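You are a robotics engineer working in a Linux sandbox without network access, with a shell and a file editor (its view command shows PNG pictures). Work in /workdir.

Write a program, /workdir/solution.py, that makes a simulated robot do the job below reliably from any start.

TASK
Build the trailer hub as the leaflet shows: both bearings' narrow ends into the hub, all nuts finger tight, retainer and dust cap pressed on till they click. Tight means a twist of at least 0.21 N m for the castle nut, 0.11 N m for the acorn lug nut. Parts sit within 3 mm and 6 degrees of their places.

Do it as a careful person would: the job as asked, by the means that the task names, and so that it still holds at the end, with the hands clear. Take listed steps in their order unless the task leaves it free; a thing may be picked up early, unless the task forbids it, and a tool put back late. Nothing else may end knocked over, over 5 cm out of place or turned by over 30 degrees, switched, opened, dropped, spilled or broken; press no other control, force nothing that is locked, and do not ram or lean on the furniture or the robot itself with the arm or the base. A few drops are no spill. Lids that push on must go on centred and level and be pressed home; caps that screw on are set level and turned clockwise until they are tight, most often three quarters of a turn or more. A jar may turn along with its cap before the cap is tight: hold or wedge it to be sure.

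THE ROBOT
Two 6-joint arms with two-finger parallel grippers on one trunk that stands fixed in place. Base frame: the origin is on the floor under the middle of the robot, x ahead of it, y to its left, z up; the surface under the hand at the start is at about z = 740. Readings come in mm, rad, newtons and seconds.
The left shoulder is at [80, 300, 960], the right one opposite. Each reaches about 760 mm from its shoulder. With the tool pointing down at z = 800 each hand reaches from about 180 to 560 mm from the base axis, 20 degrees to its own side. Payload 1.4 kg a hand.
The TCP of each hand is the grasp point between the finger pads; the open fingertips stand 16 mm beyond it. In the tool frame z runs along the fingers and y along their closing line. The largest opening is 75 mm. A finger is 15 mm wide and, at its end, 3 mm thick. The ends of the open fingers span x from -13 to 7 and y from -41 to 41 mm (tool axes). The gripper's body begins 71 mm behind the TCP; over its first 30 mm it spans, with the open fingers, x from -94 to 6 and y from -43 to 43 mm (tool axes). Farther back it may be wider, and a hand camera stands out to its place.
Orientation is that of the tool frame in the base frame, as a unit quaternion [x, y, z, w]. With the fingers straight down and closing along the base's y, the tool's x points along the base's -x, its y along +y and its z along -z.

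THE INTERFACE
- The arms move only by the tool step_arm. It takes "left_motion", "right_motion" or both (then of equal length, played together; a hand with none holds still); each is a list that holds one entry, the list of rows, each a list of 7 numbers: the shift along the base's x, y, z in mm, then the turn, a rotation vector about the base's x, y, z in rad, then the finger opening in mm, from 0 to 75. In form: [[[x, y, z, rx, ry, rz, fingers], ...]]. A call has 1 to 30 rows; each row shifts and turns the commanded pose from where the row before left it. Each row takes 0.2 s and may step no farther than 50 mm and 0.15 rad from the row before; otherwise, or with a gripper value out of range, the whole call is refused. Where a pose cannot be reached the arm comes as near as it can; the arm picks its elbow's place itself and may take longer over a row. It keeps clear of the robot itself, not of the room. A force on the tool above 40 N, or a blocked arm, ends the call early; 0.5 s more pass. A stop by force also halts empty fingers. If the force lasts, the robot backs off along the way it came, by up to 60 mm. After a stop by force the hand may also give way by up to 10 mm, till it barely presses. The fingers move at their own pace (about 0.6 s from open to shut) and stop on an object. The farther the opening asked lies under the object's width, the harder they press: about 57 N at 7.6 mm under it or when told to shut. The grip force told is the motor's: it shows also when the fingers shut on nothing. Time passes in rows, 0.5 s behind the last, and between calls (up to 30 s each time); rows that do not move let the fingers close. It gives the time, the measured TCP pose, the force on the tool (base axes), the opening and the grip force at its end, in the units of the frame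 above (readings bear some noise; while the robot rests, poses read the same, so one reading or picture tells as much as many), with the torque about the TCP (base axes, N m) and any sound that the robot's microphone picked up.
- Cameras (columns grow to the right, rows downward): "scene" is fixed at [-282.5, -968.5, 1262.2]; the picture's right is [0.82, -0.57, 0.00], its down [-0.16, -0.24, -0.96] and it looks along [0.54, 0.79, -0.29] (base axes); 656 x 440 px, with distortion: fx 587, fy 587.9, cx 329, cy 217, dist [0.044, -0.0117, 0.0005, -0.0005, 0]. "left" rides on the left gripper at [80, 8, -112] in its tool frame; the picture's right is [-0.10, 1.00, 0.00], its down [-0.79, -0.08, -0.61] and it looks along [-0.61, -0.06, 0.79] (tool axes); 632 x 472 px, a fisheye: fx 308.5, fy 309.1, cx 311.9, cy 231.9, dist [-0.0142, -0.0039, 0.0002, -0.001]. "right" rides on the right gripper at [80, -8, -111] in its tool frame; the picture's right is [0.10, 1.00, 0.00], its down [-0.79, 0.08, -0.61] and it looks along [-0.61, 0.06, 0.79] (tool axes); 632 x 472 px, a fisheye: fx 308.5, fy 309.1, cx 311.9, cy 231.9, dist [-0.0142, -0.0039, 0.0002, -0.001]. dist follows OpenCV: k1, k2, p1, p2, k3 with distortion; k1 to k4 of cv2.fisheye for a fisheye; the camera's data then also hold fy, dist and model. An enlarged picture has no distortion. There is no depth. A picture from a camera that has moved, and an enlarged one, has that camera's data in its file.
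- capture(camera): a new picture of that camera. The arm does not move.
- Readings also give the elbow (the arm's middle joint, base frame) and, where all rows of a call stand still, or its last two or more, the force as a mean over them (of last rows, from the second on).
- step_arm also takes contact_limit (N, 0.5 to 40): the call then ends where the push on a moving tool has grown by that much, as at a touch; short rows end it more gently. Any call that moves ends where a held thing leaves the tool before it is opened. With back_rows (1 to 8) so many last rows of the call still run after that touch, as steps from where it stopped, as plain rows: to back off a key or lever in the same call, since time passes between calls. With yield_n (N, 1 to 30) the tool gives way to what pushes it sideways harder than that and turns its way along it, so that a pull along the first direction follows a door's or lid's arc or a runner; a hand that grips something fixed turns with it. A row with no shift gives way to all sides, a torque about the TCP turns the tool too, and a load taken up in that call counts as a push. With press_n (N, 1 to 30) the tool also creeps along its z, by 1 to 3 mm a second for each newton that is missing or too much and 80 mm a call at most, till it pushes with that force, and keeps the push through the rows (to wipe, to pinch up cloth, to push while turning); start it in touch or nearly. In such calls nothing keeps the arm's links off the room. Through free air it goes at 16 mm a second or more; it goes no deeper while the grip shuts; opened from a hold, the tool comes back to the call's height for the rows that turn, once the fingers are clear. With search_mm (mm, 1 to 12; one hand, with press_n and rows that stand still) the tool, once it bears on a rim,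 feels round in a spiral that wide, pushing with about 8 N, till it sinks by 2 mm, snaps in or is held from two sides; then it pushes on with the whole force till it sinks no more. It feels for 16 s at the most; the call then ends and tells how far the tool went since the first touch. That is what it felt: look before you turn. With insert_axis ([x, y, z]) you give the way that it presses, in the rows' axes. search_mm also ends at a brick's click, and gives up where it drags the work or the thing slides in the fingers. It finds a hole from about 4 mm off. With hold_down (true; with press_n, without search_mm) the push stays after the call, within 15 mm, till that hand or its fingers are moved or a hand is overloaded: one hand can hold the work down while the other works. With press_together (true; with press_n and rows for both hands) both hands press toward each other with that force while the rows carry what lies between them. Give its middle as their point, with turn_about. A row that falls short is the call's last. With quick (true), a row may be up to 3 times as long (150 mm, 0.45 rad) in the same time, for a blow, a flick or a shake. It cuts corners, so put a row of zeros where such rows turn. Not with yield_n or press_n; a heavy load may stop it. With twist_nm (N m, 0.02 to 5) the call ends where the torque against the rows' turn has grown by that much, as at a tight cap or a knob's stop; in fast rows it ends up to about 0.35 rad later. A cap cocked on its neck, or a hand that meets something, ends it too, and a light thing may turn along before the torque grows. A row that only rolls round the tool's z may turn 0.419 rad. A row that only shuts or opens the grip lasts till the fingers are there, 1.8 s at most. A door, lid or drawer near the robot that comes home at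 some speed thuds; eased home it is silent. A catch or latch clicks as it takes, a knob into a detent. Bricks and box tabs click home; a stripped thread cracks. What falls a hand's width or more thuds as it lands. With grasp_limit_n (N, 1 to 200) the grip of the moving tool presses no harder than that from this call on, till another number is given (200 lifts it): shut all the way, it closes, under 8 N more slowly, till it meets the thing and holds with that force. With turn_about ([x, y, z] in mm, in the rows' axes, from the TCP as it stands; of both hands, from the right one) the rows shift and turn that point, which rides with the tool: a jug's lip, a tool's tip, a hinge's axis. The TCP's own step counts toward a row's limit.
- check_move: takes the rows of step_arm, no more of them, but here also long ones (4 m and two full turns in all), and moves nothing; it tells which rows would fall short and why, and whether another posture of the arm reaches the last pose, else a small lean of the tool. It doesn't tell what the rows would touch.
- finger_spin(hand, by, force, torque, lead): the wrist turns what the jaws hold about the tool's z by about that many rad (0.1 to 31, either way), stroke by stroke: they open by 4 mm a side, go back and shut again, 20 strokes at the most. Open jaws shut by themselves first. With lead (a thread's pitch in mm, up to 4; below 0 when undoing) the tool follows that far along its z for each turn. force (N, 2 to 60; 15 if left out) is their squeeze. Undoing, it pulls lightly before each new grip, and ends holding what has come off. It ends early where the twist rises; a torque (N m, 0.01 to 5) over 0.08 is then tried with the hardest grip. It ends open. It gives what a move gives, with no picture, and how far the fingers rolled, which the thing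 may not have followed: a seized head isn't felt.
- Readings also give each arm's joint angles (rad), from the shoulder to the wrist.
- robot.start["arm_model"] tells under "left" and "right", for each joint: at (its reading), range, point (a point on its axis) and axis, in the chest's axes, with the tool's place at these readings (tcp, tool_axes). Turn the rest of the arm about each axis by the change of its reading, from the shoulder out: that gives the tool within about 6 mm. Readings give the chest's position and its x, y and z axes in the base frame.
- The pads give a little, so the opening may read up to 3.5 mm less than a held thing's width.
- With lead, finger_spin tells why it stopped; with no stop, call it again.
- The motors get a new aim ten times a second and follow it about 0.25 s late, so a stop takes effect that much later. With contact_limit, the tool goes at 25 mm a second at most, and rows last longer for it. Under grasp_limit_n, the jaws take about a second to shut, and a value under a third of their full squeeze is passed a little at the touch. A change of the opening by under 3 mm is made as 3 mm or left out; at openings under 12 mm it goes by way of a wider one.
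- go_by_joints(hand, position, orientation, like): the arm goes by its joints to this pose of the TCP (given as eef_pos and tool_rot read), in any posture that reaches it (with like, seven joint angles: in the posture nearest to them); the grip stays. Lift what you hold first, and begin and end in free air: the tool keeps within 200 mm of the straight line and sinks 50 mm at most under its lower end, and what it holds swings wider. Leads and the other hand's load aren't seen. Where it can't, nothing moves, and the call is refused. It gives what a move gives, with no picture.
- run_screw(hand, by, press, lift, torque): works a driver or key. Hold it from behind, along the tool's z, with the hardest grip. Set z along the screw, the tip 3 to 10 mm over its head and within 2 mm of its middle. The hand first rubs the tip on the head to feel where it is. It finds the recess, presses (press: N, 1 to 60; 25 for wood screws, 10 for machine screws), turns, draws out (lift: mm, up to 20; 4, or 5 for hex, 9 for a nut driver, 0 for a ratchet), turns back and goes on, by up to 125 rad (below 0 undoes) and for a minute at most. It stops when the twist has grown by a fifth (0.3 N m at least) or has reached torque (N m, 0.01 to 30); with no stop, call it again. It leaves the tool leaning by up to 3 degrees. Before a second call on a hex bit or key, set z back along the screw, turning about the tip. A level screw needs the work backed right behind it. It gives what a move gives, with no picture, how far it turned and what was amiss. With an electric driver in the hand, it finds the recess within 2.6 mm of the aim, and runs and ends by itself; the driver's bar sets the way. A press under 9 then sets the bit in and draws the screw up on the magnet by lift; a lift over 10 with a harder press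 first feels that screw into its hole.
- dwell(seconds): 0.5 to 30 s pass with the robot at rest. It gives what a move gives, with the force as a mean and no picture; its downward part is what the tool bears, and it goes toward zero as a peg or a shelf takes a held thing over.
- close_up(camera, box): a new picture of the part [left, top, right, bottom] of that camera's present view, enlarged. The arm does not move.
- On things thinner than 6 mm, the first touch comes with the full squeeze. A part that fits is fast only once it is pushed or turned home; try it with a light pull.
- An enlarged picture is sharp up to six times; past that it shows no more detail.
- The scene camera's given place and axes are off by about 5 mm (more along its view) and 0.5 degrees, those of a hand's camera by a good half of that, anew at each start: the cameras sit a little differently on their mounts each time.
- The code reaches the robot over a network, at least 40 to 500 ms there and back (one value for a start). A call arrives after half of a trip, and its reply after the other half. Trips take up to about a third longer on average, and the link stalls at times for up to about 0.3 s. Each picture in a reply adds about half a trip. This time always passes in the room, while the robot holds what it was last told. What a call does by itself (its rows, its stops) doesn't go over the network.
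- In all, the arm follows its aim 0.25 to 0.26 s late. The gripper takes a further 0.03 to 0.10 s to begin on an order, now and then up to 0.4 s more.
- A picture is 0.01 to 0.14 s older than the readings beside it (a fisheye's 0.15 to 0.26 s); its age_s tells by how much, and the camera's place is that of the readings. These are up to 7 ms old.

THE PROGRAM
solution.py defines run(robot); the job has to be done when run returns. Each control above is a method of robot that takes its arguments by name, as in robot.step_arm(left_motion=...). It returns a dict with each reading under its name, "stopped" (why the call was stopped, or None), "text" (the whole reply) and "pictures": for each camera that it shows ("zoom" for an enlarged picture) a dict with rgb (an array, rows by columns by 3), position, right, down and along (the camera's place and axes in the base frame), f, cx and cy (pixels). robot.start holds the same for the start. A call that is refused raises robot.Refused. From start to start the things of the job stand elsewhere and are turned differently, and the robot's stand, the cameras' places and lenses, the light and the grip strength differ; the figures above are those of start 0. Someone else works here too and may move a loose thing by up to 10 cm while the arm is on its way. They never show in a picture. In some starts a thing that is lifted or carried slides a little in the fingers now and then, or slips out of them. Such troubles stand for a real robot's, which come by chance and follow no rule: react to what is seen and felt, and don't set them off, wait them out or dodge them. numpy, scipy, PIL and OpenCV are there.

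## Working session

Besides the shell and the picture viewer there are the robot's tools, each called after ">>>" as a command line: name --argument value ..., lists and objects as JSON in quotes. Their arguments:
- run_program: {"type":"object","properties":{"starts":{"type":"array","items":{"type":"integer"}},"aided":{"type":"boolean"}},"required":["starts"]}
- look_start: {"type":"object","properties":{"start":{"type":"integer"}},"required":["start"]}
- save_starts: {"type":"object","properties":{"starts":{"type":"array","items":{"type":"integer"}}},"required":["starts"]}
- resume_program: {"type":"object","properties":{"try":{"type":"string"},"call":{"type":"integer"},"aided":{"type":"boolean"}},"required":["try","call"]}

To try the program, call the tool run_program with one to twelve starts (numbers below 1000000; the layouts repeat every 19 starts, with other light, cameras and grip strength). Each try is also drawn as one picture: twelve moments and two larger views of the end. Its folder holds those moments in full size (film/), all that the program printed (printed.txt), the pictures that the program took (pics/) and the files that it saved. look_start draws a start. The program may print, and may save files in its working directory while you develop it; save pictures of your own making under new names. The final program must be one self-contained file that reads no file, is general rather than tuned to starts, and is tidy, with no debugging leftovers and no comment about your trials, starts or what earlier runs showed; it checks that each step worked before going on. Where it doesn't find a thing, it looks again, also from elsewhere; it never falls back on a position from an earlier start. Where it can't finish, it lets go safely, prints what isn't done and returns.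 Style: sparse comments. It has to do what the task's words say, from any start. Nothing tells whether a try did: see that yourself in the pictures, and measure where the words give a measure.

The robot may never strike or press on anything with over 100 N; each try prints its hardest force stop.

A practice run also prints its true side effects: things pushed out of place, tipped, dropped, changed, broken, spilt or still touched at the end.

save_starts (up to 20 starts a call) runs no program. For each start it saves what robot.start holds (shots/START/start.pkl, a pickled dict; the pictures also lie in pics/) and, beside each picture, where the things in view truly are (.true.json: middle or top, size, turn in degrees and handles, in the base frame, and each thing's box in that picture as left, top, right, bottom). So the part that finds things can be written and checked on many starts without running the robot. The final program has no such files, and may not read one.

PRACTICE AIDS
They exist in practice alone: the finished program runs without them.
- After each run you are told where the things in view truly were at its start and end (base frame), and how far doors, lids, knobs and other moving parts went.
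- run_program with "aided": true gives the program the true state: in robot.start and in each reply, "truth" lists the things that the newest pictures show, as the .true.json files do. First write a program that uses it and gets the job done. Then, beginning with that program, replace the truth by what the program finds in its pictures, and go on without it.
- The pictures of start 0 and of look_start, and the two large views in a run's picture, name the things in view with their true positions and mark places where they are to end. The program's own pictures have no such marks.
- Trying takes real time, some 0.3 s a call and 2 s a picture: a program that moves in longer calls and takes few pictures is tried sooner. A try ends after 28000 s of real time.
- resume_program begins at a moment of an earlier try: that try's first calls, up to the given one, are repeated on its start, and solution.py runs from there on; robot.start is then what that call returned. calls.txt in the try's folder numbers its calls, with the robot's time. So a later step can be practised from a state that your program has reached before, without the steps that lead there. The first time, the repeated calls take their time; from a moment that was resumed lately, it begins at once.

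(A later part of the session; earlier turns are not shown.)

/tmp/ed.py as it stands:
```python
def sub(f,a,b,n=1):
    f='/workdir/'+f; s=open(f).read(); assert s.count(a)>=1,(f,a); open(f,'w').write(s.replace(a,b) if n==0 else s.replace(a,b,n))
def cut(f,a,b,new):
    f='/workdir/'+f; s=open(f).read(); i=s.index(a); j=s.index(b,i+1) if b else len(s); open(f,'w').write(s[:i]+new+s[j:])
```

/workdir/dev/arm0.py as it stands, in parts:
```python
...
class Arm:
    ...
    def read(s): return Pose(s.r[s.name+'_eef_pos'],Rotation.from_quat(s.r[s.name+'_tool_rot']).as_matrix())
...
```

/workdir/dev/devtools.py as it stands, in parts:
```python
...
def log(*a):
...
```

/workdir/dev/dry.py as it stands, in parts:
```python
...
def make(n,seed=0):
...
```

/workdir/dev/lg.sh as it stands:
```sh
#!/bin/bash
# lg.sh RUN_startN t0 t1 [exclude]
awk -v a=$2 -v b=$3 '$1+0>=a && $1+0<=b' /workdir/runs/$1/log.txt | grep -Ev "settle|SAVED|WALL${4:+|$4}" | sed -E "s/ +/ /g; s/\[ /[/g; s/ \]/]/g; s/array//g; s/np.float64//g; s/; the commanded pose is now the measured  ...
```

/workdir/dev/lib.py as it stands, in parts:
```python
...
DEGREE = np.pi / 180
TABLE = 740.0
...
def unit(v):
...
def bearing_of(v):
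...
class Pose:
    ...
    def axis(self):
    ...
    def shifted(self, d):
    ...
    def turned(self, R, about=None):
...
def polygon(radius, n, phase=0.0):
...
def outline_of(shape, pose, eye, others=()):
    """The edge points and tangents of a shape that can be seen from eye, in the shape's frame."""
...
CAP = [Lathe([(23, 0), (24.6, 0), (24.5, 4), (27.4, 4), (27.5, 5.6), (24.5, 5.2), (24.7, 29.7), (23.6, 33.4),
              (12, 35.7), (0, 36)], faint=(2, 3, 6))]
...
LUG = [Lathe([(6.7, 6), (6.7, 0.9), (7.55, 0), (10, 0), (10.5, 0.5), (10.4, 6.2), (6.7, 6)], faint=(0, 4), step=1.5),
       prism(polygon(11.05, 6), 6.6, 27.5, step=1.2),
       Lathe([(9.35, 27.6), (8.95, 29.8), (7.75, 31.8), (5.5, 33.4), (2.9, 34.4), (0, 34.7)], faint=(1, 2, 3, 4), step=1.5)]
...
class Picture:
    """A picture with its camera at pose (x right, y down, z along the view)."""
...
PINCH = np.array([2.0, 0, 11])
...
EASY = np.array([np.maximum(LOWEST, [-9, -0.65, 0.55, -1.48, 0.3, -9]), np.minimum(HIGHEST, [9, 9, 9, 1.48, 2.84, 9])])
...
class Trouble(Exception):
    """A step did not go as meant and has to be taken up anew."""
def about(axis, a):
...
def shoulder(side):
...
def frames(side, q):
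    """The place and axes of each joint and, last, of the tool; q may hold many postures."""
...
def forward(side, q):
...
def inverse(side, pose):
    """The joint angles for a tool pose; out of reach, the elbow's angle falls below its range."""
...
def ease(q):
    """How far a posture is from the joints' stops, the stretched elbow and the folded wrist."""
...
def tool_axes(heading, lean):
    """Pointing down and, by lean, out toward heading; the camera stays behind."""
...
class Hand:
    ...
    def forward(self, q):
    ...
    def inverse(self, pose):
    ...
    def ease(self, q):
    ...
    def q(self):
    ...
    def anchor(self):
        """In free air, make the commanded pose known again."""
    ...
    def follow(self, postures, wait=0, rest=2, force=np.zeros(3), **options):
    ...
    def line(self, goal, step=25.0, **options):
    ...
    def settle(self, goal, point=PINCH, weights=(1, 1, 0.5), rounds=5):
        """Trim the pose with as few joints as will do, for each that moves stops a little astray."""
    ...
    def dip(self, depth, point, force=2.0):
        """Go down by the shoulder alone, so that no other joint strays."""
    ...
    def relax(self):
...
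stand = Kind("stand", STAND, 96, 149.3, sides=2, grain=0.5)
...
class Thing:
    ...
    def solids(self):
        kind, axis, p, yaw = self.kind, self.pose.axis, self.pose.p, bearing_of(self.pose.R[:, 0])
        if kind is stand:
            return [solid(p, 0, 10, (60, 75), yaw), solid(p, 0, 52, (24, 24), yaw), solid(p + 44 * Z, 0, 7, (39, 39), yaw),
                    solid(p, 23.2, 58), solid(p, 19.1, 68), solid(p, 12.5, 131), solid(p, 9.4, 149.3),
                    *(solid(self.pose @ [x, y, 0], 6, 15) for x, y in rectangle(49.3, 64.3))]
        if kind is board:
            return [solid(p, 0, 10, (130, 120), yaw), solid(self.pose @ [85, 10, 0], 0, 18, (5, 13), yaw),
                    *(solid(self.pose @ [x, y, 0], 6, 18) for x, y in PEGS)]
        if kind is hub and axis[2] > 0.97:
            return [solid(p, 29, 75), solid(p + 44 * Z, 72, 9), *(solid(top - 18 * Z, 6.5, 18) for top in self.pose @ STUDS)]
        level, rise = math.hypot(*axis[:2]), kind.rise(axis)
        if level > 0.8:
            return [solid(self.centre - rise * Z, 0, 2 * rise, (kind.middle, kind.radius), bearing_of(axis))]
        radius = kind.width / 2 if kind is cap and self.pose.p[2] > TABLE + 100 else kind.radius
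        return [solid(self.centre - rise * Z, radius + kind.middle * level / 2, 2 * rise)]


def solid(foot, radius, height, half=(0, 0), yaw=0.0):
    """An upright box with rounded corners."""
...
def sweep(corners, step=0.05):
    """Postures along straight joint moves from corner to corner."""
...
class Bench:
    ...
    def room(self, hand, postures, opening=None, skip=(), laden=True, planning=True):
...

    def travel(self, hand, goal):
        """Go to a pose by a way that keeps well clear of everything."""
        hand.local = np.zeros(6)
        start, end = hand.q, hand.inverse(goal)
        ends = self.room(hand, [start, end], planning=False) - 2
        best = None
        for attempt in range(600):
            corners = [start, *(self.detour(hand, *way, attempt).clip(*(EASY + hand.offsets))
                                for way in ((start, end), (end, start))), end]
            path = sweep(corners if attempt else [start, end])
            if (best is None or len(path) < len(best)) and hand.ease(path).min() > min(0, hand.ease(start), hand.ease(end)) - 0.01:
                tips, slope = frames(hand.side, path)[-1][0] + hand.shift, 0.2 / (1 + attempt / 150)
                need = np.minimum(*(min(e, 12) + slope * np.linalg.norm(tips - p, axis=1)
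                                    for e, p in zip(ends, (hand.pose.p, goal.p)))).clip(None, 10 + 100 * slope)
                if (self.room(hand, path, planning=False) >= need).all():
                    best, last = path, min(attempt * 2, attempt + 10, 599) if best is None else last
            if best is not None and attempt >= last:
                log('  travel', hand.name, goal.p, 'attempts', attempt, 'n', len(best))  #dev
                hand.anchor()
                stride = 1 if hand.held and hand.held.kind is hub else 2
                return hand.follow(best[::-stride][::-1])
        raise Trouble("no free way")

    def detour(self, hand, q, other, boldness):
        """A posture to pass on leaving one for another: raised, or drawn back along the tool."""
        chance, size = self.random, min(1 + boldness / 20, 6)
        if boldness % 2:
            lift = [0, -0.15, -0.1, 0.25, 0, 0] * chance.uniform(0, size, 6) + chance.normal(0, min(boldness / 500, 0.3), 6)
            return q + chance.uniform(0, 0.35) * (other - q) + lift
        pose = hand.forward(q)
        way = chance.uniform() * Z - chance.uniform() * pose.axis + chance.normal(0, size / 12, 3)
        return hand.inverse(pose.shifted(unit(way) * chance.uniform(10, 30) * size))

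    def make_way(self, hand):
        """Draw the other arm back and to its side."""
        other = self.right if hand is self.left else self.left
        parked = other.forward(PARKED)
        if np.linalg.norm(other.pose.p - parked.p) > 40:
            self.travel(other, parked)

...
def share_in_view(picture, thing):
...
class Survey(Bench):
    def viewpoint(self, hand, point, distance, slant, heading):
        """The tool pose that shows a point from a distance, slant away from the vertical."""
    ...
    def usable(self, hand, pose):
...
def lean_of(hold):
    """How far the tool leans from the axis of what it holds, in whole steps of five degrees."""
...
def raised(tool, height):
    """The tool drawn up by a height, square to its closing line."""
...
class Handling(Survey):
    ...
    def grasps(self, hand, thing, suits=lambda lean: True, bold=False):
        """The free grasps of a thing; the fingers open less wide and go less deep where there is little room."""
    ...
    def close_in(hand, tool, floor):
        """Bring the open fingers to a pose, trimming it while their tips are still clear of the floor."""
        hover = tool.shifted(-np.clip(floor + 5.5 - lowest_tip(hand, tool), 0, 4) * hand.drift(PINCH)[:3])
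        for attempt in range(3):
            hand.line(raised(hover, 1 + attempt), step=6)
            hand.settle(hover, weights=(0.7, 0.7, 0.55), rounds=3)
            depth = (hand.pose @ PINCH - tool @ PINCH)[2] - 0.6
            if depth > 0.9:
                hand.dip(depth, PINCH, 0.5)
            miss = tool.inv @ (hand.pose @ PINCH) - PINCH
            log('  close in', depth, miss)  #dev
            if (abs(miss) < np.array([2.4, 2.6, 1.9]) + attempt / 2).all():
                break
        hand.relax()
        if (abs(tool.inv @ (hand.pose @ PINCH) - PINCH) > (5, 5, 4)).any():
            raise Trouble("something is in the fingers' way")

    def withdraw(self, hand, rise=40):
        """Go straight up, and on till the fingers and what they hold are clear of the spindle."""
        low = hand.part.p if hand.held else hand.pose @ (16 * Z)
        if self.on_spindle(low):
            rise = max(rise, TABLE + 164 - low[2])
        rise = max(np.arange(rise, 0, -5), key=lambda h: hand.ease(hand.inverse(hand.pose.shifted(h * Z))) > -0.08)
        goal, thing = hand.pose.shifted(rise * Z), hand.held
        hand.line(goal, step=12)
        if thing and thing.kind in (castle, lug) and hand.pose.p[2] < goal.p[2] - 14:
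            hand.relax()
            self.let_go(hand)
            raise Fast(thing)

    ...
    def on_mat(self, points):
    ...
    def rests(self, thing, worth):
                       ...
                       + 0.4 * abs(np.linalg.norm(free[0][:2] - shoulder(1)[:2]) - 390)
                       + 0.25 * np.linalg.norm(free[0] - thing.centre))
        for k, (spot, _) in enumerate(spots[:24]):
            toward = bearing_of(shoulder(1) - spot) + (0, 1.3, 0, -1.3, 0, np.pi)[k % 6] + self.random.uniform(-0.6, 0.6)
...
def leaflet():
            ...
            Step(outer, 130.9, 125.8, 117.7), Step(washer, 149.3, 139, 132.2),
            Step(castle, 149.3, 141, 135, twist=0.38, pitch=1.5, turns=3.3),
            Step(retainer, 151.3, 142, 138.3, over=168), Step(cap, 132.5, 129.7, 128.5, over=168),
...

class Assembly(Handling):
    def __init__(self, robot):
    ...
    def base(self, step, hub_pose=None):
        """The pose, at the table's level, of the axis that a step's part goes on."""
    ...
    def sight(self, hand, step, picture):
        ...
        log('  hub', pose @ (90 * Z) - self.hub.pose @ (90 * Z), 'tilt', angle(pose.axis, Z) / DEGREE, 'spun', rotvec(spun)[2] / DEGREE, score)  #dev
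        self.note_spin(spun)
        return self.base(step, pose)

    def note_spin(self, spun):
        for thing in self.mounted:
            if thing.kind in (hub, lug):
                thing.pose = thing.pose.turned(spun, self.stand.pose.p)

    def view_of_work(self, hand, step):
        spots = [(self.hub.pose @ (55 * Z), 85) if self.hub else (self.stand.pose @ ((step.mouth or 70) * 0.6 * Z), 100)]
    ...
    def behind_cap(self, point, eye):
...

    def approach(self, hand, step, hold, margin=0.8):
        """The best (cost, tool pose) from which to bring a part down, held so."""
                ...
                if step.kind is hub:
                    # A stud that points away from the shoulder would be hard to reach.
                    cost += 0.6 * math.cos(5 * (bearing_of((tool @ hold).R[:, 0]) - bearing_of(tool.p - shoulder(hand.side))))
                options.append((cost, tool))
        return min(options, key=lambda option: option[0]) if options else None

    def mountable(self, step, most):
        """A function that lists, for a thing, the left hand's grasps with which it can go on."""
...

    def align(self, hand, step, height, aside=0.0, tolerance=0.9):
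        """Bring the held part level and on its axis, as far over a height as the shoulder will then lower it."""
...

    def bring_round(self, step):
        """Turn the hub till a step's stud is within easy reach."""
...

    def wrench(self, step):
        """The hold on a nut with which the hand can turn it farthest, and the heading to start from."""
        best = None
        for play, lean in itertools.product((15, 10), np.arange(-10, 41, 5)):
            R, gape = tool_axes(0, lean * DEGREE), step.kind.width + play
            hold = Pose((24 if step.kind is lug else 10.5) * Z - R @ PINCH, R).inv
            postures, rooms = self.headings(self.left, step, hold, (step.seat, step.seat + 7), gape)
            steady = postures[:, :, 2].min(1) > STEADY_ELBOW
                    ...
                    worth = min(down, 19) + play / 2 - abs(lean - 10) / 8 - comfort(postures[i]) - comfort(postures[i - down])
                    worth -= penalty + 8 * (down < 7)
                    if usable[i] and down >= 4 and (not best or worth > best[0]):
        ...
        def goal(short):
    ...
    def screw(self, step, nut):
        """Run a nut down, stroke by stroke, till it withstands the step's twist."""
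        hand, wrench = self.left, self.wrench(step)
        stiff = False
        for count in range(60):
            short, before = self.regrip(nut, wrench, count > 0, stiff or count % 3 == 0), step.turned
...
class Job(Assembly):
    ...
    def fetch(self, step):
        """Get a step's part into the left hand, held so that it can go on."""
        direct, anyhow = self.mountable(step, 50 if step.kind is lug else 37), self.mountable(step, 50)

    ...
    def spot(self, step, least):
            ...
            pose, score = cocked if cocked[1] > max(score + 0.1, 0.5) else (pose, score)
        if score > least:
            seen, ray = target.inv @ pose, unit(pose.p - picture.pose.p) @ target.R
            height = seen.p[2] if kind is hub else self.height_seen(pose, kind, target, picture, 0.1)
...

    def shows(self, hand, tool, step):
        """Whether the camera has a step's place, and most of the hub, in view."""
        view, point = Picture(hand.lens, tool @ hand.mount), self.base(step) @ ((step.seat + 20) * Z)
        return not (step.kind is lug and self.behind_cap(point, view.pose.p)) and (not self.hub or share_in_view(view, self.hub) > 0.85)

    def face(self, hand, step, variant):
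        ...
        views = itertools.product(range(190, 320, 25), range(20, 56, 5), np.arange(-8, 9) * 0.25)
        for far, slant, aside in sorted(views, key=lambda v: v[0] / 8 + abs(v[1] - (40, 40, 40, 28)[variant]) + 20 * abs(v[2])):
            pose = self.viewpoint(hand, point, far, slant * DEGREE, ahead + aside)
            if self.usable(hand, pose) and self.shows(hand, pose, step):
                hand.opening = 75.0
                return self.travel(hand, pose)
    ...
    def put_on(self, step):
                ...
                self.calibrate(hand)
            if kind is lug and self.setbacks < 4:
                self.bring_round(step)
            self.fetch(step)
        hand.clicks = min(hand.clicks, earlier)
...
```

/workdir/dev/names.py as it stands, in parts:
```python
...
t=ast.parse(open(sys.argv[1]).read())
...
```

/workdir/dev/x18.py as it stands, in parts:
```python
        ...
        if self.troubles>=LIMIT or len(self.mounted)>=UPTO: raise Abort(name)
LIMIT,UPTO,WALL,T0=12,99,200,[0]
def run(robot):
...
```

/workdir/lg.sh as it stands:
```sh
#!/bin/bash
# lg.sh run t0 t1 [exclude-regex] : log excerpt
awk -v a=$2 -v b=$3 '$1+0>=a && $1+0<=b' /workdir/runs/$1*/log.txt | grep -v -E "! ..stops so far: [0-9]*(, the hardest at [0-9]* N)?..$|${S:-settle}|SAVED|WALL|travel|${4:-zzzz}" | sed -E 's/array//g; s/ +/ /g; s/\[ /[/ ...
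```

```bash
cd /workdir; cat > /tmp/e1.py <<'E'
exec(open('/tmp/ed.py').read())
cut('src/8_fit.py','    def bring_round(self, step):','    def wrench(self, step):','')
sub('src/9_run.py','''            if kind is lug and self.setbacks < 4:
                self.bring_round(step)
''','')
sub('src/8_fit.py','twist=0.38, pitch=1.5','twist=0.55, pitch=1.5')
sub('src/8_fit.py','''        self.note_spin(spun)
        return self.base(step, pose)

    def note_spin(self, spun):
        for thing in self.mounted:
            if thing.kind in (hub, lug):
                thing.pose = thing.pose.turned(spun, self.stand.pose.p)
''','''        for thing in self.mounted:
            if thing.kind in (hub, lug):
                thing.pose = thing.pose.turned(spun, self.stand.pose.p)
        return self.base(step, pose)
''')
sub('src/8_fit.py','''        for play, lean in itertools.product((15, 10), np.arange(-10, 41, 5)):
            R, gape = tool_axes(0, lean * DEGREE), step.kind.width + play
            hold = Pose((24 if step.kind is lug else 10.5) * Z - R @ PINCH, R).inv
''','''        for (play, higher), lean in itertools.product(((15, 0), (10, 0), (9, 2.5))[:2 + (step.kind is lug)], np.arange(-10, 41, 5)):
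            R, gape = tool_axes(0, lean * DEGREE), step.kind.width + play
            hold = Pose(((24 if step.kind is lug else 10.5) + higher) * Z - R @ PINCH, R).inv
''')
sub('src/8_fit.py','worth -= penalty + 8 * (down < 7)','worth -= penalty + higher + 8 * (down < 7) + 4 * (down < 6)')
sub('src/5_room.py','''        radius = kind.width / 2 if kind is cap and self.pose.p[2] > TABLE + 100 else kind.radius
        return [solid(self.centre - rise * Z, radius + kind.middle * level / 2, 2 * rise)]
''','''        if kind is cap and p[2] > TABLE + 100 and axis[2] > 0.99:
            return [solid(p, 24.5, 33.5), solid(p, 18, 36)]
        return [solid(self.centre - rise * Z, kind.radius + kind.middle * level / 2, 2 * rise)]
''')
sub('src/8_fit.py','''    def approach(self, hand, step, hold, margin=0.8):''','''    def unhidden(self, pose, eye):
        """The share of a lug nut's outline that the cap leaves in view."""
        caps = [(CAP, t.pose) for t in self.mounted if t.kind is cap]
        return len(outline_of(LUG, pose, eye, caps)[0]) / len(outline_of(LUG, pose, eye)[0])

    def approach(self, hand, step, hold, margin=0.8):''')
sub('src/9_run.py','''        if score > least:
            seen, ray''','''        if score > least and (kind is not lug or self.unhidden(pose, picture.pose.p) > 0.55):
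            seen, ray''')
sub('src/9_run.py','''    def shows(self, hand, tool, step):
        """Whether the camera has a step's place, and most of the hub, in view."""
        view, point = Picture(hand.lens, tool @ hand.mount), self.base(step) @ ((step.seat + 20) * Z)
        return not (step.kind is lug and self.behind_cap(point, view.pose.p)) and (not self.hub or share_in_view(view, self.hub) > 0.85)
''','''    def shows(self, hand, tool, step, share=0.8):
        """Whether the camera has a step's place, and most of the hub, in view."""
        view, place = Picture(hand.lens, tool @ hand.mount), self.base(step) @ Pose(step.seat * Z)
        clear = step.kind is not lug or self.unhidden(place, view.pose.p) > share
        return clear and (not self.hub or share_in_view(view, self.hub) > 0.85)
''')
sub('src/9_run.py','''        for far, slant, aside in sorted(views, key=lambda v: v[0] / 8 + abs(v[1] - (40, 40, 40, 28)[variant]) + 20 * abs(v[2])):
            pose = self.viewpoint(hand, point, far, slant * DEGREE, ahead + aside)
            if self.usable(hand, pose) and self.shows(hand, pose, step):
''','''        views = sorted(views, key=lambda v: v[0] / 8 + abs(v[1] - (40, 40, 40, 28)[variant]) + 20 * abs(v[2]))
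        for share, (far, slant, aside) in itertools.product((0.9, 0.65), views):
            pose = self.viewpoint(hand, point, far, slant * DEGREE, ahead + aside)
            if self.usable(hand, pose) and self.shows(hand, pose, step, share):
''')
cut('src/6_job.py','    def travel(self, hand, goal):','    def make_way','''    def travel(self, hand, goal):
        """Go to a pose by a way that keeps well clear of everything, and that carries things low."""
        hand.local = np.zeros(6)
        start, end = hand.q, hand.inverse(goal)
        ends = self.room(hand, [start, end], planning=False) - 2
        best, least, last = None, np.inf, 599
        for attempt in range(600):
            corners = [start, *(self.detour(hand, *way, attempt).clip(*(EASY + hand.offsets))
                                for way in ((start, end), (end, start))), end]
            path = sweep(corners if attempt else [start, end])
            tips, slope = frames(hand.side, path)[-1][0] + hand.shift, 0.2 / (1 + attempt / 150)
            cost = len(path) + bool(hand.held) * (((tips[:, 2] - TABLE) / 80) ** 2).sum()
            if cost < least and hand.ease(path).min() > min(0, hand.ease(start), hand.ease(end)) - 0.01:
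                need = np.minimum(*(min(e, 12) + slope * np.linalg.norm(tips - p, axis=1)
                                    for e, p in zip(ends, (hand.pose.p, goal.p)))).clip(None, 10 + 100 * slope)
                if (self.room(hand, path, planning=False) >= need).all():
                    best, least, last = path, cost, min(last, attempt + (90 if hand.held else min(attempt, 10)))
            if best is not None and attempt >= last:
                log('  travel', hand.name, goal.p, 'attempts', attempt, 'n', len(best), hand.held and (frames(hand.side, best)[-1][0][::8, 2] - TABLE).astype(int))  #dev
                hand.anchor()
                stride = 1 if hand.held and hand.held.kind is hub else 2
                return hand.follow(best[::-stride][::-1])
        raise Trouble("no free way")

    def detour(self, hand, q, other, boldness):
        """A posture to pass on leaving one for another: raised, drawn back along the tool, or about level with it."""
        chance, size, pose = self.random, min(1 + boldness / 20, 6), hand.forward(q)
        if hand.held and chance.uniform() < 0.5:
            later = hand.forward(q + chance.uniform(0, 0.6) * (other - q))
            return hand.inverse(later.shifted((pose.p[2] + chance.uniform(0, 15) * size - later.p[2]) * Z))
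        if boldness % 2:
            lift = [0, -0.15, -0.1, 0.25, 0, 0] * chance.uniform(0, size, 6) + chance.normal(0, min(boldness / 500, 0.3), 6)
            return q + chance.uniform(0, 0.35) * (other - q) + lift
        way = chance.uniform() * Z - chance.uniform() * pose.axis + chance.normal(0, size / 12, 3)
        return hand.inverse(pose.shifted(unit(way) * chance.uniform(10, 30) * size))

''')
sub('src/7_skills.py','''                       + 0.25 * np.linalg.norm(free[0] - thing.centre))''','''                       + 0.25 * np.linalg.norm(free[0] - thing.centre)
                       + 30 * (not self.on_mat(np.c_[polygon(100, 8), np.zeros(8)] + free[0])))''')
E
python3 /tmp/e1.py && python3 build.py && python3 dev/names.py dev/lib.py; cd dev; python3 t_wr.py | cut -c1-420; (python3 dry.py 0 9 12 & python3 dry.py 1 9 7; wait)
```

```text
undefined set() unknown attrs set() never read {'run', 'clock', 'truth', '__matmul__'}
(550, 150) -150:d562 30/70 e0.74 L3 | -120:d543 30/90 e0.82 L5 | -90:d515 25/120 e0.83 L5 | -60:d486 20/170 e0.79 L6 | -30:d463 30/150 e1.05 L7 | 0:d455 30/180 e1.03 L7 | 30:d463 30/150 e0.99 L7 | 60:d486 20/170 e0.81 L7 | 90:d515 25/120 e0.79 L5 | 120:d543 30/90 e0.83 L4 | 150:d562 30/70 e0.68 L3 | 180:d569 30/40 e0.81 L0
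(500, 150) -150:d515 20/70 e0.82 L5 | -120:d495 15/110 e0.80 L6 | -90:d468 10/130 e0.99 L7 | -60:d439 20/190 e1.13 L7 | -30:d416 30/170 e1.21 L7 | 0:d407 30/190 e1.34 L7 | 30:d416 25/180 e1.29 L7 | 60:d439 20/190 e1.15 L7 | 90:d468 10/130 e0.99 L7 | 120:d495 15/110 e0.78 L6 | 150:d515 20/70 e0.80 L5 | 180:d522 20/70 e0.78 L4
(500, 200) -150:d501 20/140 e0.78 L6 | -120:d482 10/150 e0.83 L7 | -90:d454 10/140 e1.11 L7 | -60:d425 20/190 e1.26 L7 | -30:d402 30/160 e1.35 L7 | 0:d394 30/190 e1.44 L7 | 30:d402 30/160 e1.39 L7 | 60:d425 20/190 e1.23 L7 | 90:d454 10/130 e1.11 L7 | 120:d482 10/150 e0.83 L7 | 150:d501 20/130 e0.82 L6 | 180:d508 20/90 e0.89 L4
(450, 100) -150:d488 15/160 e0.79 L6 | -120:d469 10/160 e0.98 L7 | -90:d442 10/130 e1.22 L7 | -60:d412 20/190 e1.32 L7 | -30:d389 30/160 e1.47 L7 | 0:d381 30/190 e1.52 L7 | 30:d389 30/160 e1.43 L7 | 60:d412 20/190 e1.34 L7 | 90:d442 10/140 e1.22 L7 | 120:d469 10/160 e0.98 L7 | 150:d488 15/160 e0.81 L7 | 180:d495 15/130 e0.78 L5
(500, 300) -150:d490 15/150 e0.81 L6 | -120:d471 10/160 e0.96 L7 | -90:d443 10/130 e1.20 L7 | -60:d414 20/190 e1.32 L7 | -30:d391 30/170 e1.39 L7 | 0:d382 30/190 e1.48 L7 | 30:d391 30/170 e1.39 L7 | 60:d414 20/190 e1.34 L7 | 90:d443 10/130 e1.20 L7 | 120:d471 10/160 e0.96 L7 | 150:d490 15/150 e0.81 L6 | 180:d497 15/120 e0.79 L5
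9 13 OK t927 p123 cpu42 GRE-25 INN+25 NUDGE HUB+25 OUT+35 re:was WAS+25 re:cas CAS+25 w15/130 re:ret RET+25 DUS+25 LUG-45 w15/100 LUG-45 w15/180 re:lug LUG+35 w15/40 re:lug LUG-45 w15/150 re:lug LUG-45 w9/90 BUMPS [(-10, 'castle nut', ['run_down', 'screw', 'screw'])]
9 13 OK t991 p136 cpu55 GRE-25 INN+25 NUDGE HUB+25 OUT+35 re:was WAS+25 re:cas CAS+25 w15/130 re:ret RET+25 DUS+25 LUG-45 w15/110 re:lug LUG+25 w15/130 re:lug LUG-45 w9/70 re:lug LUG+15 w15/170 BOLD:lug re:lug LUG+35 w9/70 BUMPS [(-10, 'castle nut', ['run_down', 'screw', 'screw'])]
7 13 OK t756 p116 cpu38 GRE-15 INN+15 re:ret re:lug re:lug HUB+25 OUT+25 WAS+35 CAS+15 w15/190 RET+15 DUS+15 LUG-35 w15/120 LUG-45 w15/190 LUG-45 w15/80 LUG-45 w15/190 re:lug LUG-35 w10/130 
12 13 OK t885 p134 cpu56 GRE-15 INN+15 re:lug re:lug HUB+25 OUT+35 re:was WAS+15 CAS+15 w15/190 RET+15 DUS+15 re:lug LUG+15 w15/130 re:lug LUG-45 w15/190 re:lug LUG-45 w15/110 re:lug LUG+15 w15/190 re:lug LUG-35 w15/120 
```

```bash
cd /workdir; cat > dev/t_wr4.py <<'E'
import dry,devtools,sys
from dry import *
devtools.D.on=False
for xy in ((550,150),(500,150)):
  B=make(9); B.things=[]; B.stand=Thing(stand,Pose([*xy,TABLE])); B.board=None; st=B.steps[8]
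  near=bearing_of(shoulder(1)-B.stand.pose.p); hand=B.left
  for a in (-144,-72,144):
    B.hub=Thing(hub,Pose(B.stand.pose@(57.5*Z),about(2,near+(a-72*st.stud)*DEGREE)))
    B.mounted=[B.hub,Thing(cap,B.stand.pose@Pose(128.5*Z))]
    out=[]
    for l in (-45,-35,-25,15,25,35,45):
        hold=Pose(20*Z-tool_axes(0,l*DEGREE)@PINCH,tool_axes(0,l*DEGREE)).inv
        p=B.approach(hand,st,hold)
        if p: q=hand.inverse(p[1]); out.append('%d: c%.1f e%.2f ease%.2f j6 %.1f'%(l,p[0],q[2],ease(q),q[5]))
    print(xy,a,' | '.join(out))
E
cd dev; python3 t_wr4.py; grep -B12 -A3 "STEP 6" /tmp/dry/9/log.txt | cut -c1-150
```

```text
(550, 150) -144 -45: c4.3 e0.72 ease0.17 j6 1.8 | -35: c2.9 e0.99 ease0.05 j6 2.0 | -25: c2.9 e0.75 ease0.04 j6 2.0 | 35: c0.0 e1.09 ease0.54 j6 0.1 | 45: c0.8 e1.21 ease0.66 j6 -0.6
(550, 150) -72 -45: c1.3 e1.20 ease0.41 j6 1.6 | -35: c1.3 e1.14 ease0.35 j6 1.7 | -25: c1.6 e1.05 ease0.27 j6 1.7 | 15: c2.7 e0.73 ease0.18 j6 0.0 | 25: c0.0 e1.20 ease0.63 j6 0.0 | 35: c0.0 e1.52 ease0.96 j6 0.0 | 45: c0.0 e1.79 ease1.02 j6 0.0
(550, 150) 144 -45: c2.5 e1.01 ease0.14 j6 -1.9 | -35: c2.5 e0.85 ease0.14 j6 -1.9 | 35: c0.0 e1.09 ease0.54 j6 0.0 | 45: c0.9 e1.15 ease0.60 j6 0.7
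(500, 150) -144 -45: c1.8 e1.24 ease0.29 j6 1.7 | -35: c1.6 e1.15 ease0.27 j6 1.8 | -25: c2.1 e1.03 ease0.23 j6 1.8 | 25: c0.0 e1.08 ease0.53 j6 -0.1 | 35: c0.0 e1.43 ease0.88 j6 -0.1 | 45: c0.7 e1.25 ease0.58 j6 -1.0
(500, 150) -72 -45: c1.2 e1.53 ease0.44 j6 1.6 | -35: c1.3 e1.48 ease0.39 j6 1.7 | -25: c1.3 e1.41 ease0.33 j6 1.7 | 15: c0.0 e1.20 ease0.44 j6 0.0 | 25: c0.0 e1.51 ease0.74 j6 0.0 | 35: c0.0 e1.77 ease0.96 j6 0.0 | 45: c0.0 e2.01 ease0.85 j6 0.0
(500, 150) 144 -45: c1.9 e0.95 ease0.26 j6 -1.6 | -35: c2.1 e0.90 ease0.21 j6 -1.6 | -25: c2.3 e1.08 ease0.19 j6 -1.9 | 25: c0.0 e1.08 ease0.53 j6 0.0 | 35: c0.0 e1.44 ease0.89 j6 0.0 | 45: c0.7 e1.30 ease0.60 j6 0.9
 307.8   travel left [546.27 149.48 916.03] attempts 0 n 21 None
 311.1   regrip [ -0.08  -0.11 -20.01] -0.02 look short 41.99
 312.8    settle [-0.02 -0.07 -0.02 -0.02  0.01 -0.01] [0. 0. 0. 0. 0. 0.]
 312.8   regrip [-0.04 -0.11 -0.03] -0.02 look short 41.99
 315.7   stroke 88.01 87.93 False w 28.00 drift [-2.68  1.75 -7.18] -0.01 count 120.01
 320.5   regrip [-0.04 -0.03  0.01] -0.00  short 9.92
 323.6   stroke 105.10 105.01 False w 28.00 drift [-3.32  1.68 -7.53] -0.01 count 225.11
 328.4   regrip [ 0.01 -0.    0.02] 0.00  short -5.07
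 331.9   stroke 135.07 134.99 False w 28.00 drift [-2.68  1.75 -7.36] -0.01 count 360.18
 336.7   regrip [-0.03 -0.02  0.  ] -0.00 look short 9.93
 339.5   tighten 0.12 0.12 w 28.00 torque -0.01 [-0.1  0.3 -0.7]
 341.0   tighten 0.24 0.24 w 28.00 torque -0.01 [-0.1  0.3 -0.7]
 344.2 STEP 6 retainer
 294.9   travel left [546.37 151.   922.47] attempts 91 n 42 [ 59  71 103 138 174 184]
 300.2   align [-0.36  0.11 11.53] 0.02
 301.7    settle [-0.01  0.   -0.03  0.    0.    0.  ] [0. 0. 0. 0. 0. 0.]
--
 311.0   travel left [546.27 149.48 916.03] attempts 0 n 21 None
 314.3   regrip [ -0.08  -0.11 -20.01] -0.02 look short 41.99
 316.0    settle [-0.02 -0.07 -0.02 -0.02  0.01 -0.01] [0. 0. 0. 0. 0. 0.]
 316.0   regrip [-0.04 -0.11 -0.03] -0.02 look short 41.99
 318.9   stroke 88.01 87.93 False w 28.00 drift [-2.68  1.75 -7.18] -0.01 count 120.01
 323.7   regrip [-0.04 -0.03  0.01] -0.00  short 9.92
 326.8   stroke 105.10 105.01 False w 28.00 drift [-3.32  1.68 -7.53] -0.01 count 225.11
 331.6   regrip [ 0.01 -0.    0.02] 0.00  short -5.07
 335.1   stroke 135.07 134.99 False w 28.00 drift [-2.68  1.75 -7.36] -0.01 count 360.18
 339.9   regrip [-0.03 -0.02  0.  ] -0.00 look short 9.93
 342.7   tighten 0.12 0.12 w 28.00 torque -0.01 [-0.1  0.3 -0.7]
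 344.2   tighten 0.24 0.24 w 28.00 torque -0.01 [-0.1  0.3 -0.7]
 347.4 STEP 6 retainer
 344.2 restage retainer [ 679. -275.  747.] [(1.8, 'right')] rests [0.89 0.89 0.94 0.95 1.01 1.04]
 344.2   travel left [ 340.96  453.34 1173.83] attempts 0 n 45 None
 349.9   travel right [ 672.64 -275.    803.89] attempts 0 n 54 None
```

```bash
cd /workdir; cat > /tmp/e2.py <<'E'
exec(open('/tmp/ed.py').read())
cut('src/8_fit.py','    def mountable(self, step, most):','    def align(','''    def mountable(self, step, choosy):
        """A function that lists, for a thing, the left hand's grasps with which it can go on."""
        most, worst = (50, np.inf) if not choosy else (50, 2.4) if step.kind is lug else (37, np.inf)

        @functools.lru_cache(None)
        def cost_of(lean):
            if not -50 <= lean <= most or (step.kind is hub and not 0 <= lean <= 25):
                return None
            R = tool_axes(0, lean * DEGREE)
            found = self.approach(self.left, step, Pose(max(step.kind.pinch, 7) * Z - R @ PINCH, R).inv)
            return found[0] + abs(lean - step.lean) / 16 if found and found[0] < worst else None

        def rated(grasp, thing):
            cost = cost_of(lean_of(grasp.tool.inv @ thing.pose))
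            if step.kind is hub:
                cost += 1.5 * stud_toward(thing.pose, -grasp.tool.R[:, 0])
            return grasp._replace(cost=grasp.cost + cost)

        return lambda thing: [rated(grasp, thing) for grasp in self.grasps(self.left, thing, lambda lean: cost_of(lean) is not None)]

''')
sub('src/8_fit.py','''                    # A stud that points away from the shoulder would be hard to reach.
                    cost += 0.6 * math.cos(5 * (bearing_of((tool @ hold).R[:, 0]) - bearing_of(tool.p - shoulder(hand.side))))
''','''                    cost += 1.5 * stud_toward(tool @ hold, tool.p - shoulder(hand.side))
''')
sub('src/8_fit.py','''class Assembly(Handling):''','''def stud_toward(pose, way):
    """How nearly, from 0 to 1, a stud of the hub points some way; away from the shoulder it would be hard to reach."""
    return math.cos(2.5 * (bearing_of(pose.R[:, 0]) - bearing_of(way))) ** 2


class Assembly(Handling):''')
sub('src/9_run.py','self.mountable(step, 50 if step.kind is lug else 37), self.mountable(step, 50)','self.mountable(step, choosy=True), self.mountable(step, choosy=False)')
E
python3 /tmp/e2.py && python3 build.py && python3 dev/names.py dev/lib.py; cd dev; (python3 dry.py 0 9 1 3 & python3 dry.py 1 9 16 6; wait) | cut -c1-330; grep -h "travel" /tmp/dry/{1,16}/log.txt | grep -v None | cut -c1-120 | tail -32
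```

```text
undefined set() unknown attrs set() never read {'__matmul__', 'truth', 'run', 'clock'}
9 13 OK t927 p129 cpu56 GRE-25 INN+25 NUDGE HUB+25 OUT+35 re:was WAS+25 re:cas CAS+25 w15/130 re:ret RET+25 DUS+25 LUG-45 w15/140 LUG-45 w15/150 re:lug LUG+35 w9/70 re:lug LUG-35 w15/180 re:lug re:lug LUG+35 w9/70 BUMPS [(-10, 'castle nut', ['run_down', 'screw', 'screw'])]
9 13 OK t987 p138 cpu70 GRE-25 INN+25 NUDGE HUB+25 OUT+35 re:was WAS+25 re:cas CAS+25 w15/130 re:ret RET+25 DUS+25 LUG-45 w15/140 re:lug LUG+15 w15/170 re:lug re:lug LUG+35 w9/70 re:lug LUG+15 w15/180 BOLD:lug re:lug LUG+35 w9/80 BUMPS [(-10, 'castle nut', ['run_down', 'screw', 'screw'])]
1 13 OK t914 p128 cpu46 re:gre GRE-15 INN+25 re:lug HUB+25 re:out OUT+15 re:was WAS+15 CAS+15 w15/190 RET+15 DUS+15 LUG+15 w15/120 LUG-45 w15/190 re:lug LUG+25 w10/90 re:lug LUG-35 w15/190 re:lug LUG+25 w10/90 
16 13 OK t845 p126 cpu40 GRE-15 INN+15 re:lug HUB+25 OUT+35 re:was WAS+15 re:cas CAS+15 w15/190 re:ret RET+15 DUS+15 LUG-45 w15/190 LUG-45 w10/100 LUG-45 w15/190 re:lug LUG-45 w15/120 re:lug LUG-35 w10/110 BUMPS [(-5, 'hub', ['restage', 'put', 'let_go'])]
3 13 OK t745 p111 cpu31 GRE-15 INN+15 HUB+15 OUT+25 WAS+35 CAS+15 w15/190 RET+15 DUS+15 LUG-45 w15/190 LUG-45 w15/190 re:lug LUG+15 w15/180 re:lug LUG-35 w15/190 re:lug LUG+15 w15/190 BUMPS [(-4, 'grease seal', ['bring_on', 'bring_on', 'sink'])]
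6 13 OK t783 p123 cpu48 re:gre GRE-15 INN+15 re:ret re:lug HUB+15 OUT+15 WAS+25 CAS+15 w15/190 RET+15 DUS+15 LUG-45 w15/190 LUG-45 w15/190 re:lug LUG-45 w15/180 re:lug LUG-35 w15/190 re:lug LUG-45 w15/180 
 255.5   travel right [270.52 -27.11 790.14] attempts 90 n 33 [72 67 62 56 50]
 289.0   travel left [503.3  150.71 920.93] attempts 93 n 40 [ 57  65 105 159 189]
 319.1   travel left [504.4  151.32 922.79] attempts 93 n 46 [ 62 100 148 178 194 193]
 385.4   travel left [504.41 150.18 930.6 ] attempts 99 n 55 [ 64  89 135 152 162 179 202]
 421.9   travel left [504.14 150.31 940.15] attempts 92 n 52 [ 74  97 121 152 194 222 206]
 457.2   travel left [507.69 207.16 922.14] attempts 91 n 38 [ 72  73  94 139 187]
 530.9   travel left [461.69 100.49 917.45] attempts 92 n 46 [ 59  81 121 172 182 180]
 601.6   travel right [353.9   30.23 802.84] attempts 92 n 39 [58 56 56 57 68]
 633.0   travel left [557.72 165.16 921.85] attempts 140 n 67 [ 80 149 177 198 218 236 253 244 194]
 717.8   travel right [447.68 -54.18 801.22] attempts 93 n 36 [56 62 72 60 59]
 749.9   travel left [452.55 177.55 918.62] attempts 107 n 44 [ 76 163 203 199 199 185]
 818.1   travel right [373.49  62.72 802.2 ] attempts 119 n 55 [ 61 106 161 182 143 119 106]
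 852.1   travel left [532.92 102.76 921.83] attempts 99 n 40 [ 77 114 149 186 215]
  15.9   travel left [496.68 146.04 921.05] attempts 91 n 52 [ 67  69 107 147 187 195 185]
  57.1   travel left [498.61 151.27 921.88] attempts 94 n 29 [ 60 112 166 184]
  96.4   travel left [418.56 325.87 790.04] attempts 97 n 73 [56 63 68 73 77 80 80 80 72 50]
 122.7   travel left [497.35 150.98 981.84] attempts 95 n 45 [120 168 195 221 246 248]
 160.3   travel left [495.62 151.59 929.69] attempts 93 n 30 [ 77 116 164 199]
 192.9   travel right [293.   -26.27 790.01] attempts 91 n 27 [73 78 73 54]
 225.4   travel left [498.27 150.64 920.85] attempts 91 n 34 [ 59  84 139 197 183]
 259.6   travel right [335.74  82.3  793.22] attempts 91 n 35 [59 69 80 98 76]
 292.3   travel left [498.19 150.24 922.69] attempts 101 n 40 [ 63 104 134 162 191]
 363.7   travel right [269.61 -28.63 797.61] attempts 92 n 40 [74 87 84 79 73]
 396.5   travel left [499.21 150.28 930.3 ] attempts 91 n 36 [ 65  89 135 197 194]
 427.5   travel left [499.14 150.31 940.19] attempts 97 n 24 [ 85 175 202]
 460.7   travel left [444.89 176.3  916.87] attempts 111 n 47 [ 72 117 124 131 156 170]
 522.2   travel left [529.41  97.23 916.7 ] attempts 93 n 55 [ 72 105 119 138 158 177 184]
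 591.4   travel left [496.06 220.35 921.9 ] attempts 127 n 58 [ 80 151 207 205 215 234 249 188]
 653.0   travel left [400.36 307.41 796.74] attempts 90 n 43 [61 60 58 57 57 56]
 681.2   travel left [459.61  97.9  916.33] attempts 167 n 71 [ 64 109 127 115 114 123 143 171 181]
 754.9   travel right [425.95 -30.28 802.93] attempts 91 n 40 [58 63 70 63 61]
 787.6   travel left [553.66 173.88 918.8 ] attempts 121 n 80 [ 65  67  86 122 173 223 233 244 257 234]
```

```bash
cd /workdir; grep TROUBLE runs/058_*/log.txt | grep -v -e import -e start142 | sed -e 's/runs.058_start//; s/log.txt://; s/; the commanded pose is now the measured one//; s/TROUBLE//' -e "s/'fit', //" | cut -c1-210; grep -h -B1 -A3 "short" runs/058_*/log.txt | grep '!' | cut -c1-260 | head
```

```text
133/1301.4  lug nut 0 Trouble("something is in the fingers' way") ['put_on', 'fetch', 'shift', 'restage', 'take', 'pick_up', 'close_in']
135/ 857.2  lug nut 0 Trouble('stopped in row 6 (left hand): the held thing left the tool') ['put_on', 'bring_on', 'travel', 'follow', 'send']
136/ 243.6  grease seal 0 Trouble("something is in the fingers' way") ['put_on', 'fetch', 'take', 'pick_up', 'close_in']
136/ 664.5  castle nut 0 Trouble('stopped in row 3 (left hand): the force on the tool passed its limit at 40 N (the readings are from after the stop)') ['run_down', 'screw', 'stroke', 'twist', 'follow', 'send']
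136/1671.9  lug nut 0 Trouble('the arm fell short') ['run_down', 'screw', 'regrip', 'follow', 'send']
137/ 580.6  castle nut 0 Trouble('stopped in row 6 (left hand): the held thing left the tool') ['put_on', 'fetch', 'take', 'pick_up', 'withdraw', 'line', 'follow', 'send']
137/1874.7  lug nut 0 Trouble('stopped in row 6 (right hand): the held thing left the tool') ['put_on', 'fetch', 'shift', 'restage', 'take', 'pick_up', 'withdraw', 'line', 'follow', 'send']
137/2184.9  lug nut 1 Trouble('the arm fell short') ['run_down', 'screw', 'regrip', 'follow', 'send']
141/1662.0  lug nut 0 Trouble('stopped in row 11 (right hand): the held thing left the tool') ['put_on', 'fetch', 'shift', 'restage', 'put', 'travel', 'follow', 'send']
141/1906.9  lug nut 0 Trouble("something is in the fingers' way") ['put_on', 'fetch', 'shift', 'restage', 'take', 'pick_up', 'close_in']
141/1925.6  lug nut 1 Trouble("something is in the fingers' way") ['put_on', 'fetch', 'shift', 'restage', 'take', 'pick_up', 'close_in']
141/1946.1  lug nut 2 Trouble("something is in the fingers' way") ['put_on', 'fetch', 'shift', 'restage', 'take', 'pick_up', 'close_in']
144/ 834.0  castle nut 0 Trouble('the arm fell short') ['run_down', 'screw', 'grip', 'send']
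144/2183.1  lug nut 0 Trouble('stopped in row 9 (left hand): the held thing left the tool') ['put_on', 'bring_on', 'travel', 'follow', 'send']
148/ 418.5  hub 0 Trouble('stopped in row 7 (left hand): the held thing left the tool') ['put_on', 'fetch', 'take', 'pick_up', 'withdraw', 'line', 'follow', 'send']
150/ 509.4  hub 0 Missing('cannot find the lug nut') ['put_on', 'clear_round_spindle', 'shift', 'restage', 'put', 'see']
150/ 803.8  hub 1 Missing('cannot find the lug nut') ['put_on', 'clear_round_spindle', 'shift', 'restage', 'take', 'pick_up', 'glimpse', 'see']
150/1389.2  castle nut 0 Trouble('stopped in row 18 (left hand): the held thing left the tool') ['put_on', 'bring_on', 'enter', 'sink', 'wriggle', 'follow', 'send']
150/2581.6  lug nut 0 Trouble('cannot get a grip on the lug nut') ['run_down', 'screw', 'regrip']
150/2665.8  lug nut 1 Trouble('the arm fell short') ['run_down', 'screw', 'regrip', 'follow', 'send']
150/3201.0  lug nut 0 Fast('cannot lift the lug nut') ['put_on', 'fetch', 'take', 'pick_up', 'withdraw']
150/3226.7  lug nut 1 Missing('cannot find the lug nut') ['run_down', 'judge']
150/3649.8  lug nut 2 Fast('cannot lift the lug nut') ['put_on', 'fetch', 'take', 'pick_up', 'withdraw']
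150/3845.9  lug nut 3 Trouble('cannot make out the lug nut') ['put_on', 'bring_on', 'enter', 'feel']
150/3883.7  lug nut 4 Trouble('cannot get a grip on the lug nut') ['run_down', 'screw', 'regrip']
 678.1    ! ['stops so far: 1, the hardest at 40 N']
 680.5    ! ['stops so far: 1, the hardest at 40 N']
 686.2    ! ['stops so far: 1, the hardest at 40 N']
 687.3    ! ['stops so far: 1, the hardest at 40 N']
 689.3    ! ['stops so far: 1, the hardest at 40 N']
 690.8    ! ['stops so far: 1, the hardest at 40 N']
 934.2    ! ['stops so far: 1, the hardest at 40 N']
 935.5    ! ['stops so far: 1, the hardest at 40 N']
 940.4    ! ['stops so far: 1, the hardest at 40 N']
 943.3    ! ['stops so far: 1, the hardest at 40 N']
```

```bash
cd /workdir; dev/lg.sh 058_start136 650 666 "settle|WALL" | cut -c1-200; echo; grep -h "!" runs/058_start{136,137,144,150}/log.txt | grep -i short | cut -c1-330; echo; dev/lg.sh 058_start141 1890 1926 "settle|WALL" | cut -c1-150; echo; dev/lg.sh 058_start136 1660 1672 "settle|WALL|truth" | cut -c1-150
```

```text
 650.2 stroke 24.06 23.14 False w 28.10 drift [-0.58 0.27 0.37] 0.04 count 1233.56
 650.2 truth stle nut [450.0, 150.0, 883.0] y12 t0;
 651.5 stroke 24.06 23.03 False w 28.10 drift [-0.31 0.02 0.37] 0.07 count 1257.62
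 651.5 truth stle nut [450.0, 150.0, 882.0] y-11 t0;
 652.9 stroke 24.06 22.79 False w 28.10 drift [-1.09 0.47 1.44] 0.09 count 1281.69
 652.9 truth stle nut [450.0, 150.0, 882.0] y-34 t0;
 654.2 stroke 24.06 22.79 False w 28.10 drift [-0.09 1.46 0.02] 0.14 count 1305.75
 654.2 truth stle nut [450.0, 150.0, 882.0] y-56 t0;
 658.7 regrip [-0.06 -0.37 0.16] 0.11 short -2.87
 660.6 stroke 24.06 22.98 False w 28.10 drift [0.99 -4.45 -1.44] 0.06 count 1329.81
 660.6 truth stle nut [450.0, 150.0, 882.0] y-80 t0;
 661.9 stroke 24.06 22.95 False w 28.10 drift [0.13 -0.59 -0.46] 0.09 count 1353.88
 661.9 truth stle nut [450.0, 150.0, 882.0] y-103 t0;
 663.2 stroke 24.06 22.94 False w 28.10 drift [-0.19 -0.37 0.43] 0.08 count 1377.94
 663.2 truth stle nut [450.0, 150.0, 882.0] y-126 t0;
 664.5 ! ['stops so far: 1, the hardest at 40 N', 'stopped in row 3 (left hand): the force on the tool passed its limit at 40 N (the readings are from after the stop)']
 664.5 TROUBLE castle nut 0 Trouble('stopped in row 3 (left hand): the force on the tool passed its limit at 40 N (the readings are from after the stop)') ['fit', 'run_down', 'screw', 'stroke', 'twist
 665.6 ! ['stops so far: 1, the hardest at 40 N']

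1671.9    ! ["left hand out of reach, approached as far as the arm can: row 1 (row 1: the arm can't take that pose from this posture; short by 0.0 mm and 0.07 rad)", 'stops so far: 1, the hardest at 40 N']
2184.9    ! ["left hand out of reach, approached as far as the arm can: row 1 (row 1: the arm can't take that pose from this posture; short by 0.0 mm and 0.052 rad)"]
 834.0    ! ["left hand out of reach, approached as far as the arm can: row 1 (row 1: the arm can't take that pose from this posture; short by 0.0 mm and 0.052 rad)"]
2665.8    ! ["left hand out of reach, approached as far as the arm can: row 1 (row 1: the arm can't take that pose from this posture; short by 0.0 mm and 0.07 rad)"]

1891.8 see lug nut (([1.37, -4.12, 1.56]), 90.6) 0.73
1893.6 see lug nut (([0.61, 2.97, 0.55]), 90.8) 0.76
1900.1 close in 8.64 [-3.28 -3.87 0.61]
1906.0 close in 5.08 [-0.9 -1.71 0.07]
1906.9 TROUBLE lug nut 0 Trouble("something is in the fingers' way") ['fit', 'put_on', 'fetch', 'shift', 'restage', 'take', 'pick_up', 'close_in']
1912.1 restage lug nut [566.9 -21.12 750.14] [(13.8, 'left'), (16.6, 'right')] rests [0.49 0.73 0.83 0.88 0.98 0.99]
1912.1 travel left [561.33 -21.4 804.85] attempts 0 n 11
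1917.7 see lug nut (([2.89, -1.29, 2.82]), 90.9) 0.67
1919.5 see lug nut (([-1.65, -2.42, -0.77]), 90.9) 0.73
1924.8 close in -0.34 [-1.11 -2.21 0.54]
1925.6 TROUBLE lug nut 1 Trouble("something is in the fingers' way") ['fit', 'put_on', 'fetch', 'shift', 'restage', 'take', 'pick_up', 'close_in']

1660.3 ! ['stops so far: 1, the hardest at 40 N']
1660.3 stroke 165.10 164.71 False w 18.40 drift [0. -4.59 -0.85] 0.04 count 1375.27
1664.0 ! ['stops so far: 1, the hardest at 40 N']
1664.0 see lug nut (([0.11, -0.25, -0.34]), 0.6) 0.74
1664.0 regrip [2.32 -4.57 2.73] -0.90 look short 45.44
1665.6 ! ['stops so far: 1, the hardest at 40 N']
1666.7 ! ['stops so far: 1, the hardest at 40 N']
1666.7 regrip [-1.25 2.76 1.4] 0.37 short 45.44
1670.0 ! ['stops so far: 1, the hardest at 40 N']
1670.0 stroke 105.10 104.81 False w 18.20 drift [1.52 -2.99 -2.] 0.08 count 1480.38
1671.9 ! ["left hand out of reach, approached as far as the arm can: row 1 (row 1: the arm can't take that pose from this posture; short by 0.0 mm and
1671.9 TROUBLE lug nut 0 Trouble('the arm fell short') ['fit', 'run_down', 'screw', 'regrip', 'follow', 'send']
```

```bash
cd /workdir; cat > /tmp/e3.py <<'E'
exec(open('/tmp/ed.py').read())
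cut('src/7_skills.py','''        for attempt in range(3):
            hand.line(raised(hover''','    def withdraw','''
        def within(room):
            log('  close in', depth, tool.inv @ (hand.pose @ PINCH) - PINCH)  #dev
            return (abs(tool.inv @ (hand.pose @ PINCH) - PINCH) < room).all()

        relaxed = False
        for attempt in range(4):
            hand.line(raised(hover, 1 + attempt), step=6)
            hand.settle(hover, weights=(0.7, 0.7, 0.55), rounds=3)
            depth = (hand.pose @ PINCH - tool @ PINCH)[2] - 0.6
            if depth > 0.9:
                hand.dip(depth, PINCH, 0.5)
            if attempt > 1 or within(np.array([2.4, 2.6, 1.9]) + attempt / 2):
                if not relaxed:  # Far out, the arm may stray as it relaxes.
                    hand.relax()
                if within((5, 5, 4)):
                    return
                relaxed = True
        raise Trouble("something is in the fingers' way")

''')
sub('src/8_fit.py','''        hand, wrench = self.left, self.wrench(step)
        stiff = False
''','''        hand, wrench, stiff = self.left, self.wrench(step), step.turned >= step.free
''')
sub('dev/x18.py','12,99,200','12,99,150')
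E
python3 /tmp/e3.py && python3 build.py && python3 dev/names.py dev/lib.py; sed -n '/def close_in/,/def withdraw/p' src/7_skills.py; cd dev; (python3 dry.py 0 13 & python3 dry.py 1 14; wait) | cut -c1-300; df -h /workdir | tail -1
```

```text
undefined set() unknown attrs set() never read {'run', 'clock', '__matmul__', 'truth'}
    def close_in(hand, tool, floor):
        """Bring the open fingers to a pose, trimming it while their tips are still clear of the floor."""
        hover = tool.shifted(-np.clip(floor + 5.5 - lowest_tip(hand, tool), 0, 4) * hand.drift(PINCH)[:3])

        def within(room):
            log('  close in', depth, tool.inv @ (hand.pose @ PINCH) - PINCH)  #dev
            return (abs(tool.inv @ (hand.pose @ PINCH) - PINCH) < room).all()

        relaxed = False
        for attempt in range(4):
            hand.line(raised(hover, 1 + attempt), step=6)
            hand.settle(hover, weights=(0.7, 0.7, 0.55), rounds=3)
            depth = (hand.pose @ PINCH - tool @ PINCH)[2] - 0.6
            if depth > 0.9:
                hand.dip(depth, PINCH, 0.5)
            if attempt > 1 or within(np.array([2.4, 2.6, 1.9]) + attempt / 2):
                if not relaxed:  # Far out, the arm may stray as it relaxes.
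                    hand.relax()
                if within((5, 5, 4)):
                    return
                relaxed = True
        raise Trouble("something is in the fingers' way")

    def withdraw(self, hand, rise=40):
14 13 OK t788 p119 cpu42 re:gre GRE-15 INN+15 re:lug re:lug HUB+15 OUT+25 WAS+35 re:cas CAS+15 w15/190 RET+15 DUS+15 LUG-45 w15/190 LUG-45 w15/190 LUG-45 w15/180 LUG-45 w15/190 re:lug LUG-35 w15/180 
13 13 OK t830 p124 cpu48 GRE-15 INN+15 re:lug HUB+15 OUT+35 re:was WAS+15 CAS+15 w15/190 re:ret RET+15 DUS+15 LUG-45 w15/120 LUG-45 w15/190 re:lug LUG-45 w15/180 re:lug LUG-35 w15/190 re:lug LUG-35 w15/180 
/dev/vda        252G  8.5G   73G  11% /
```

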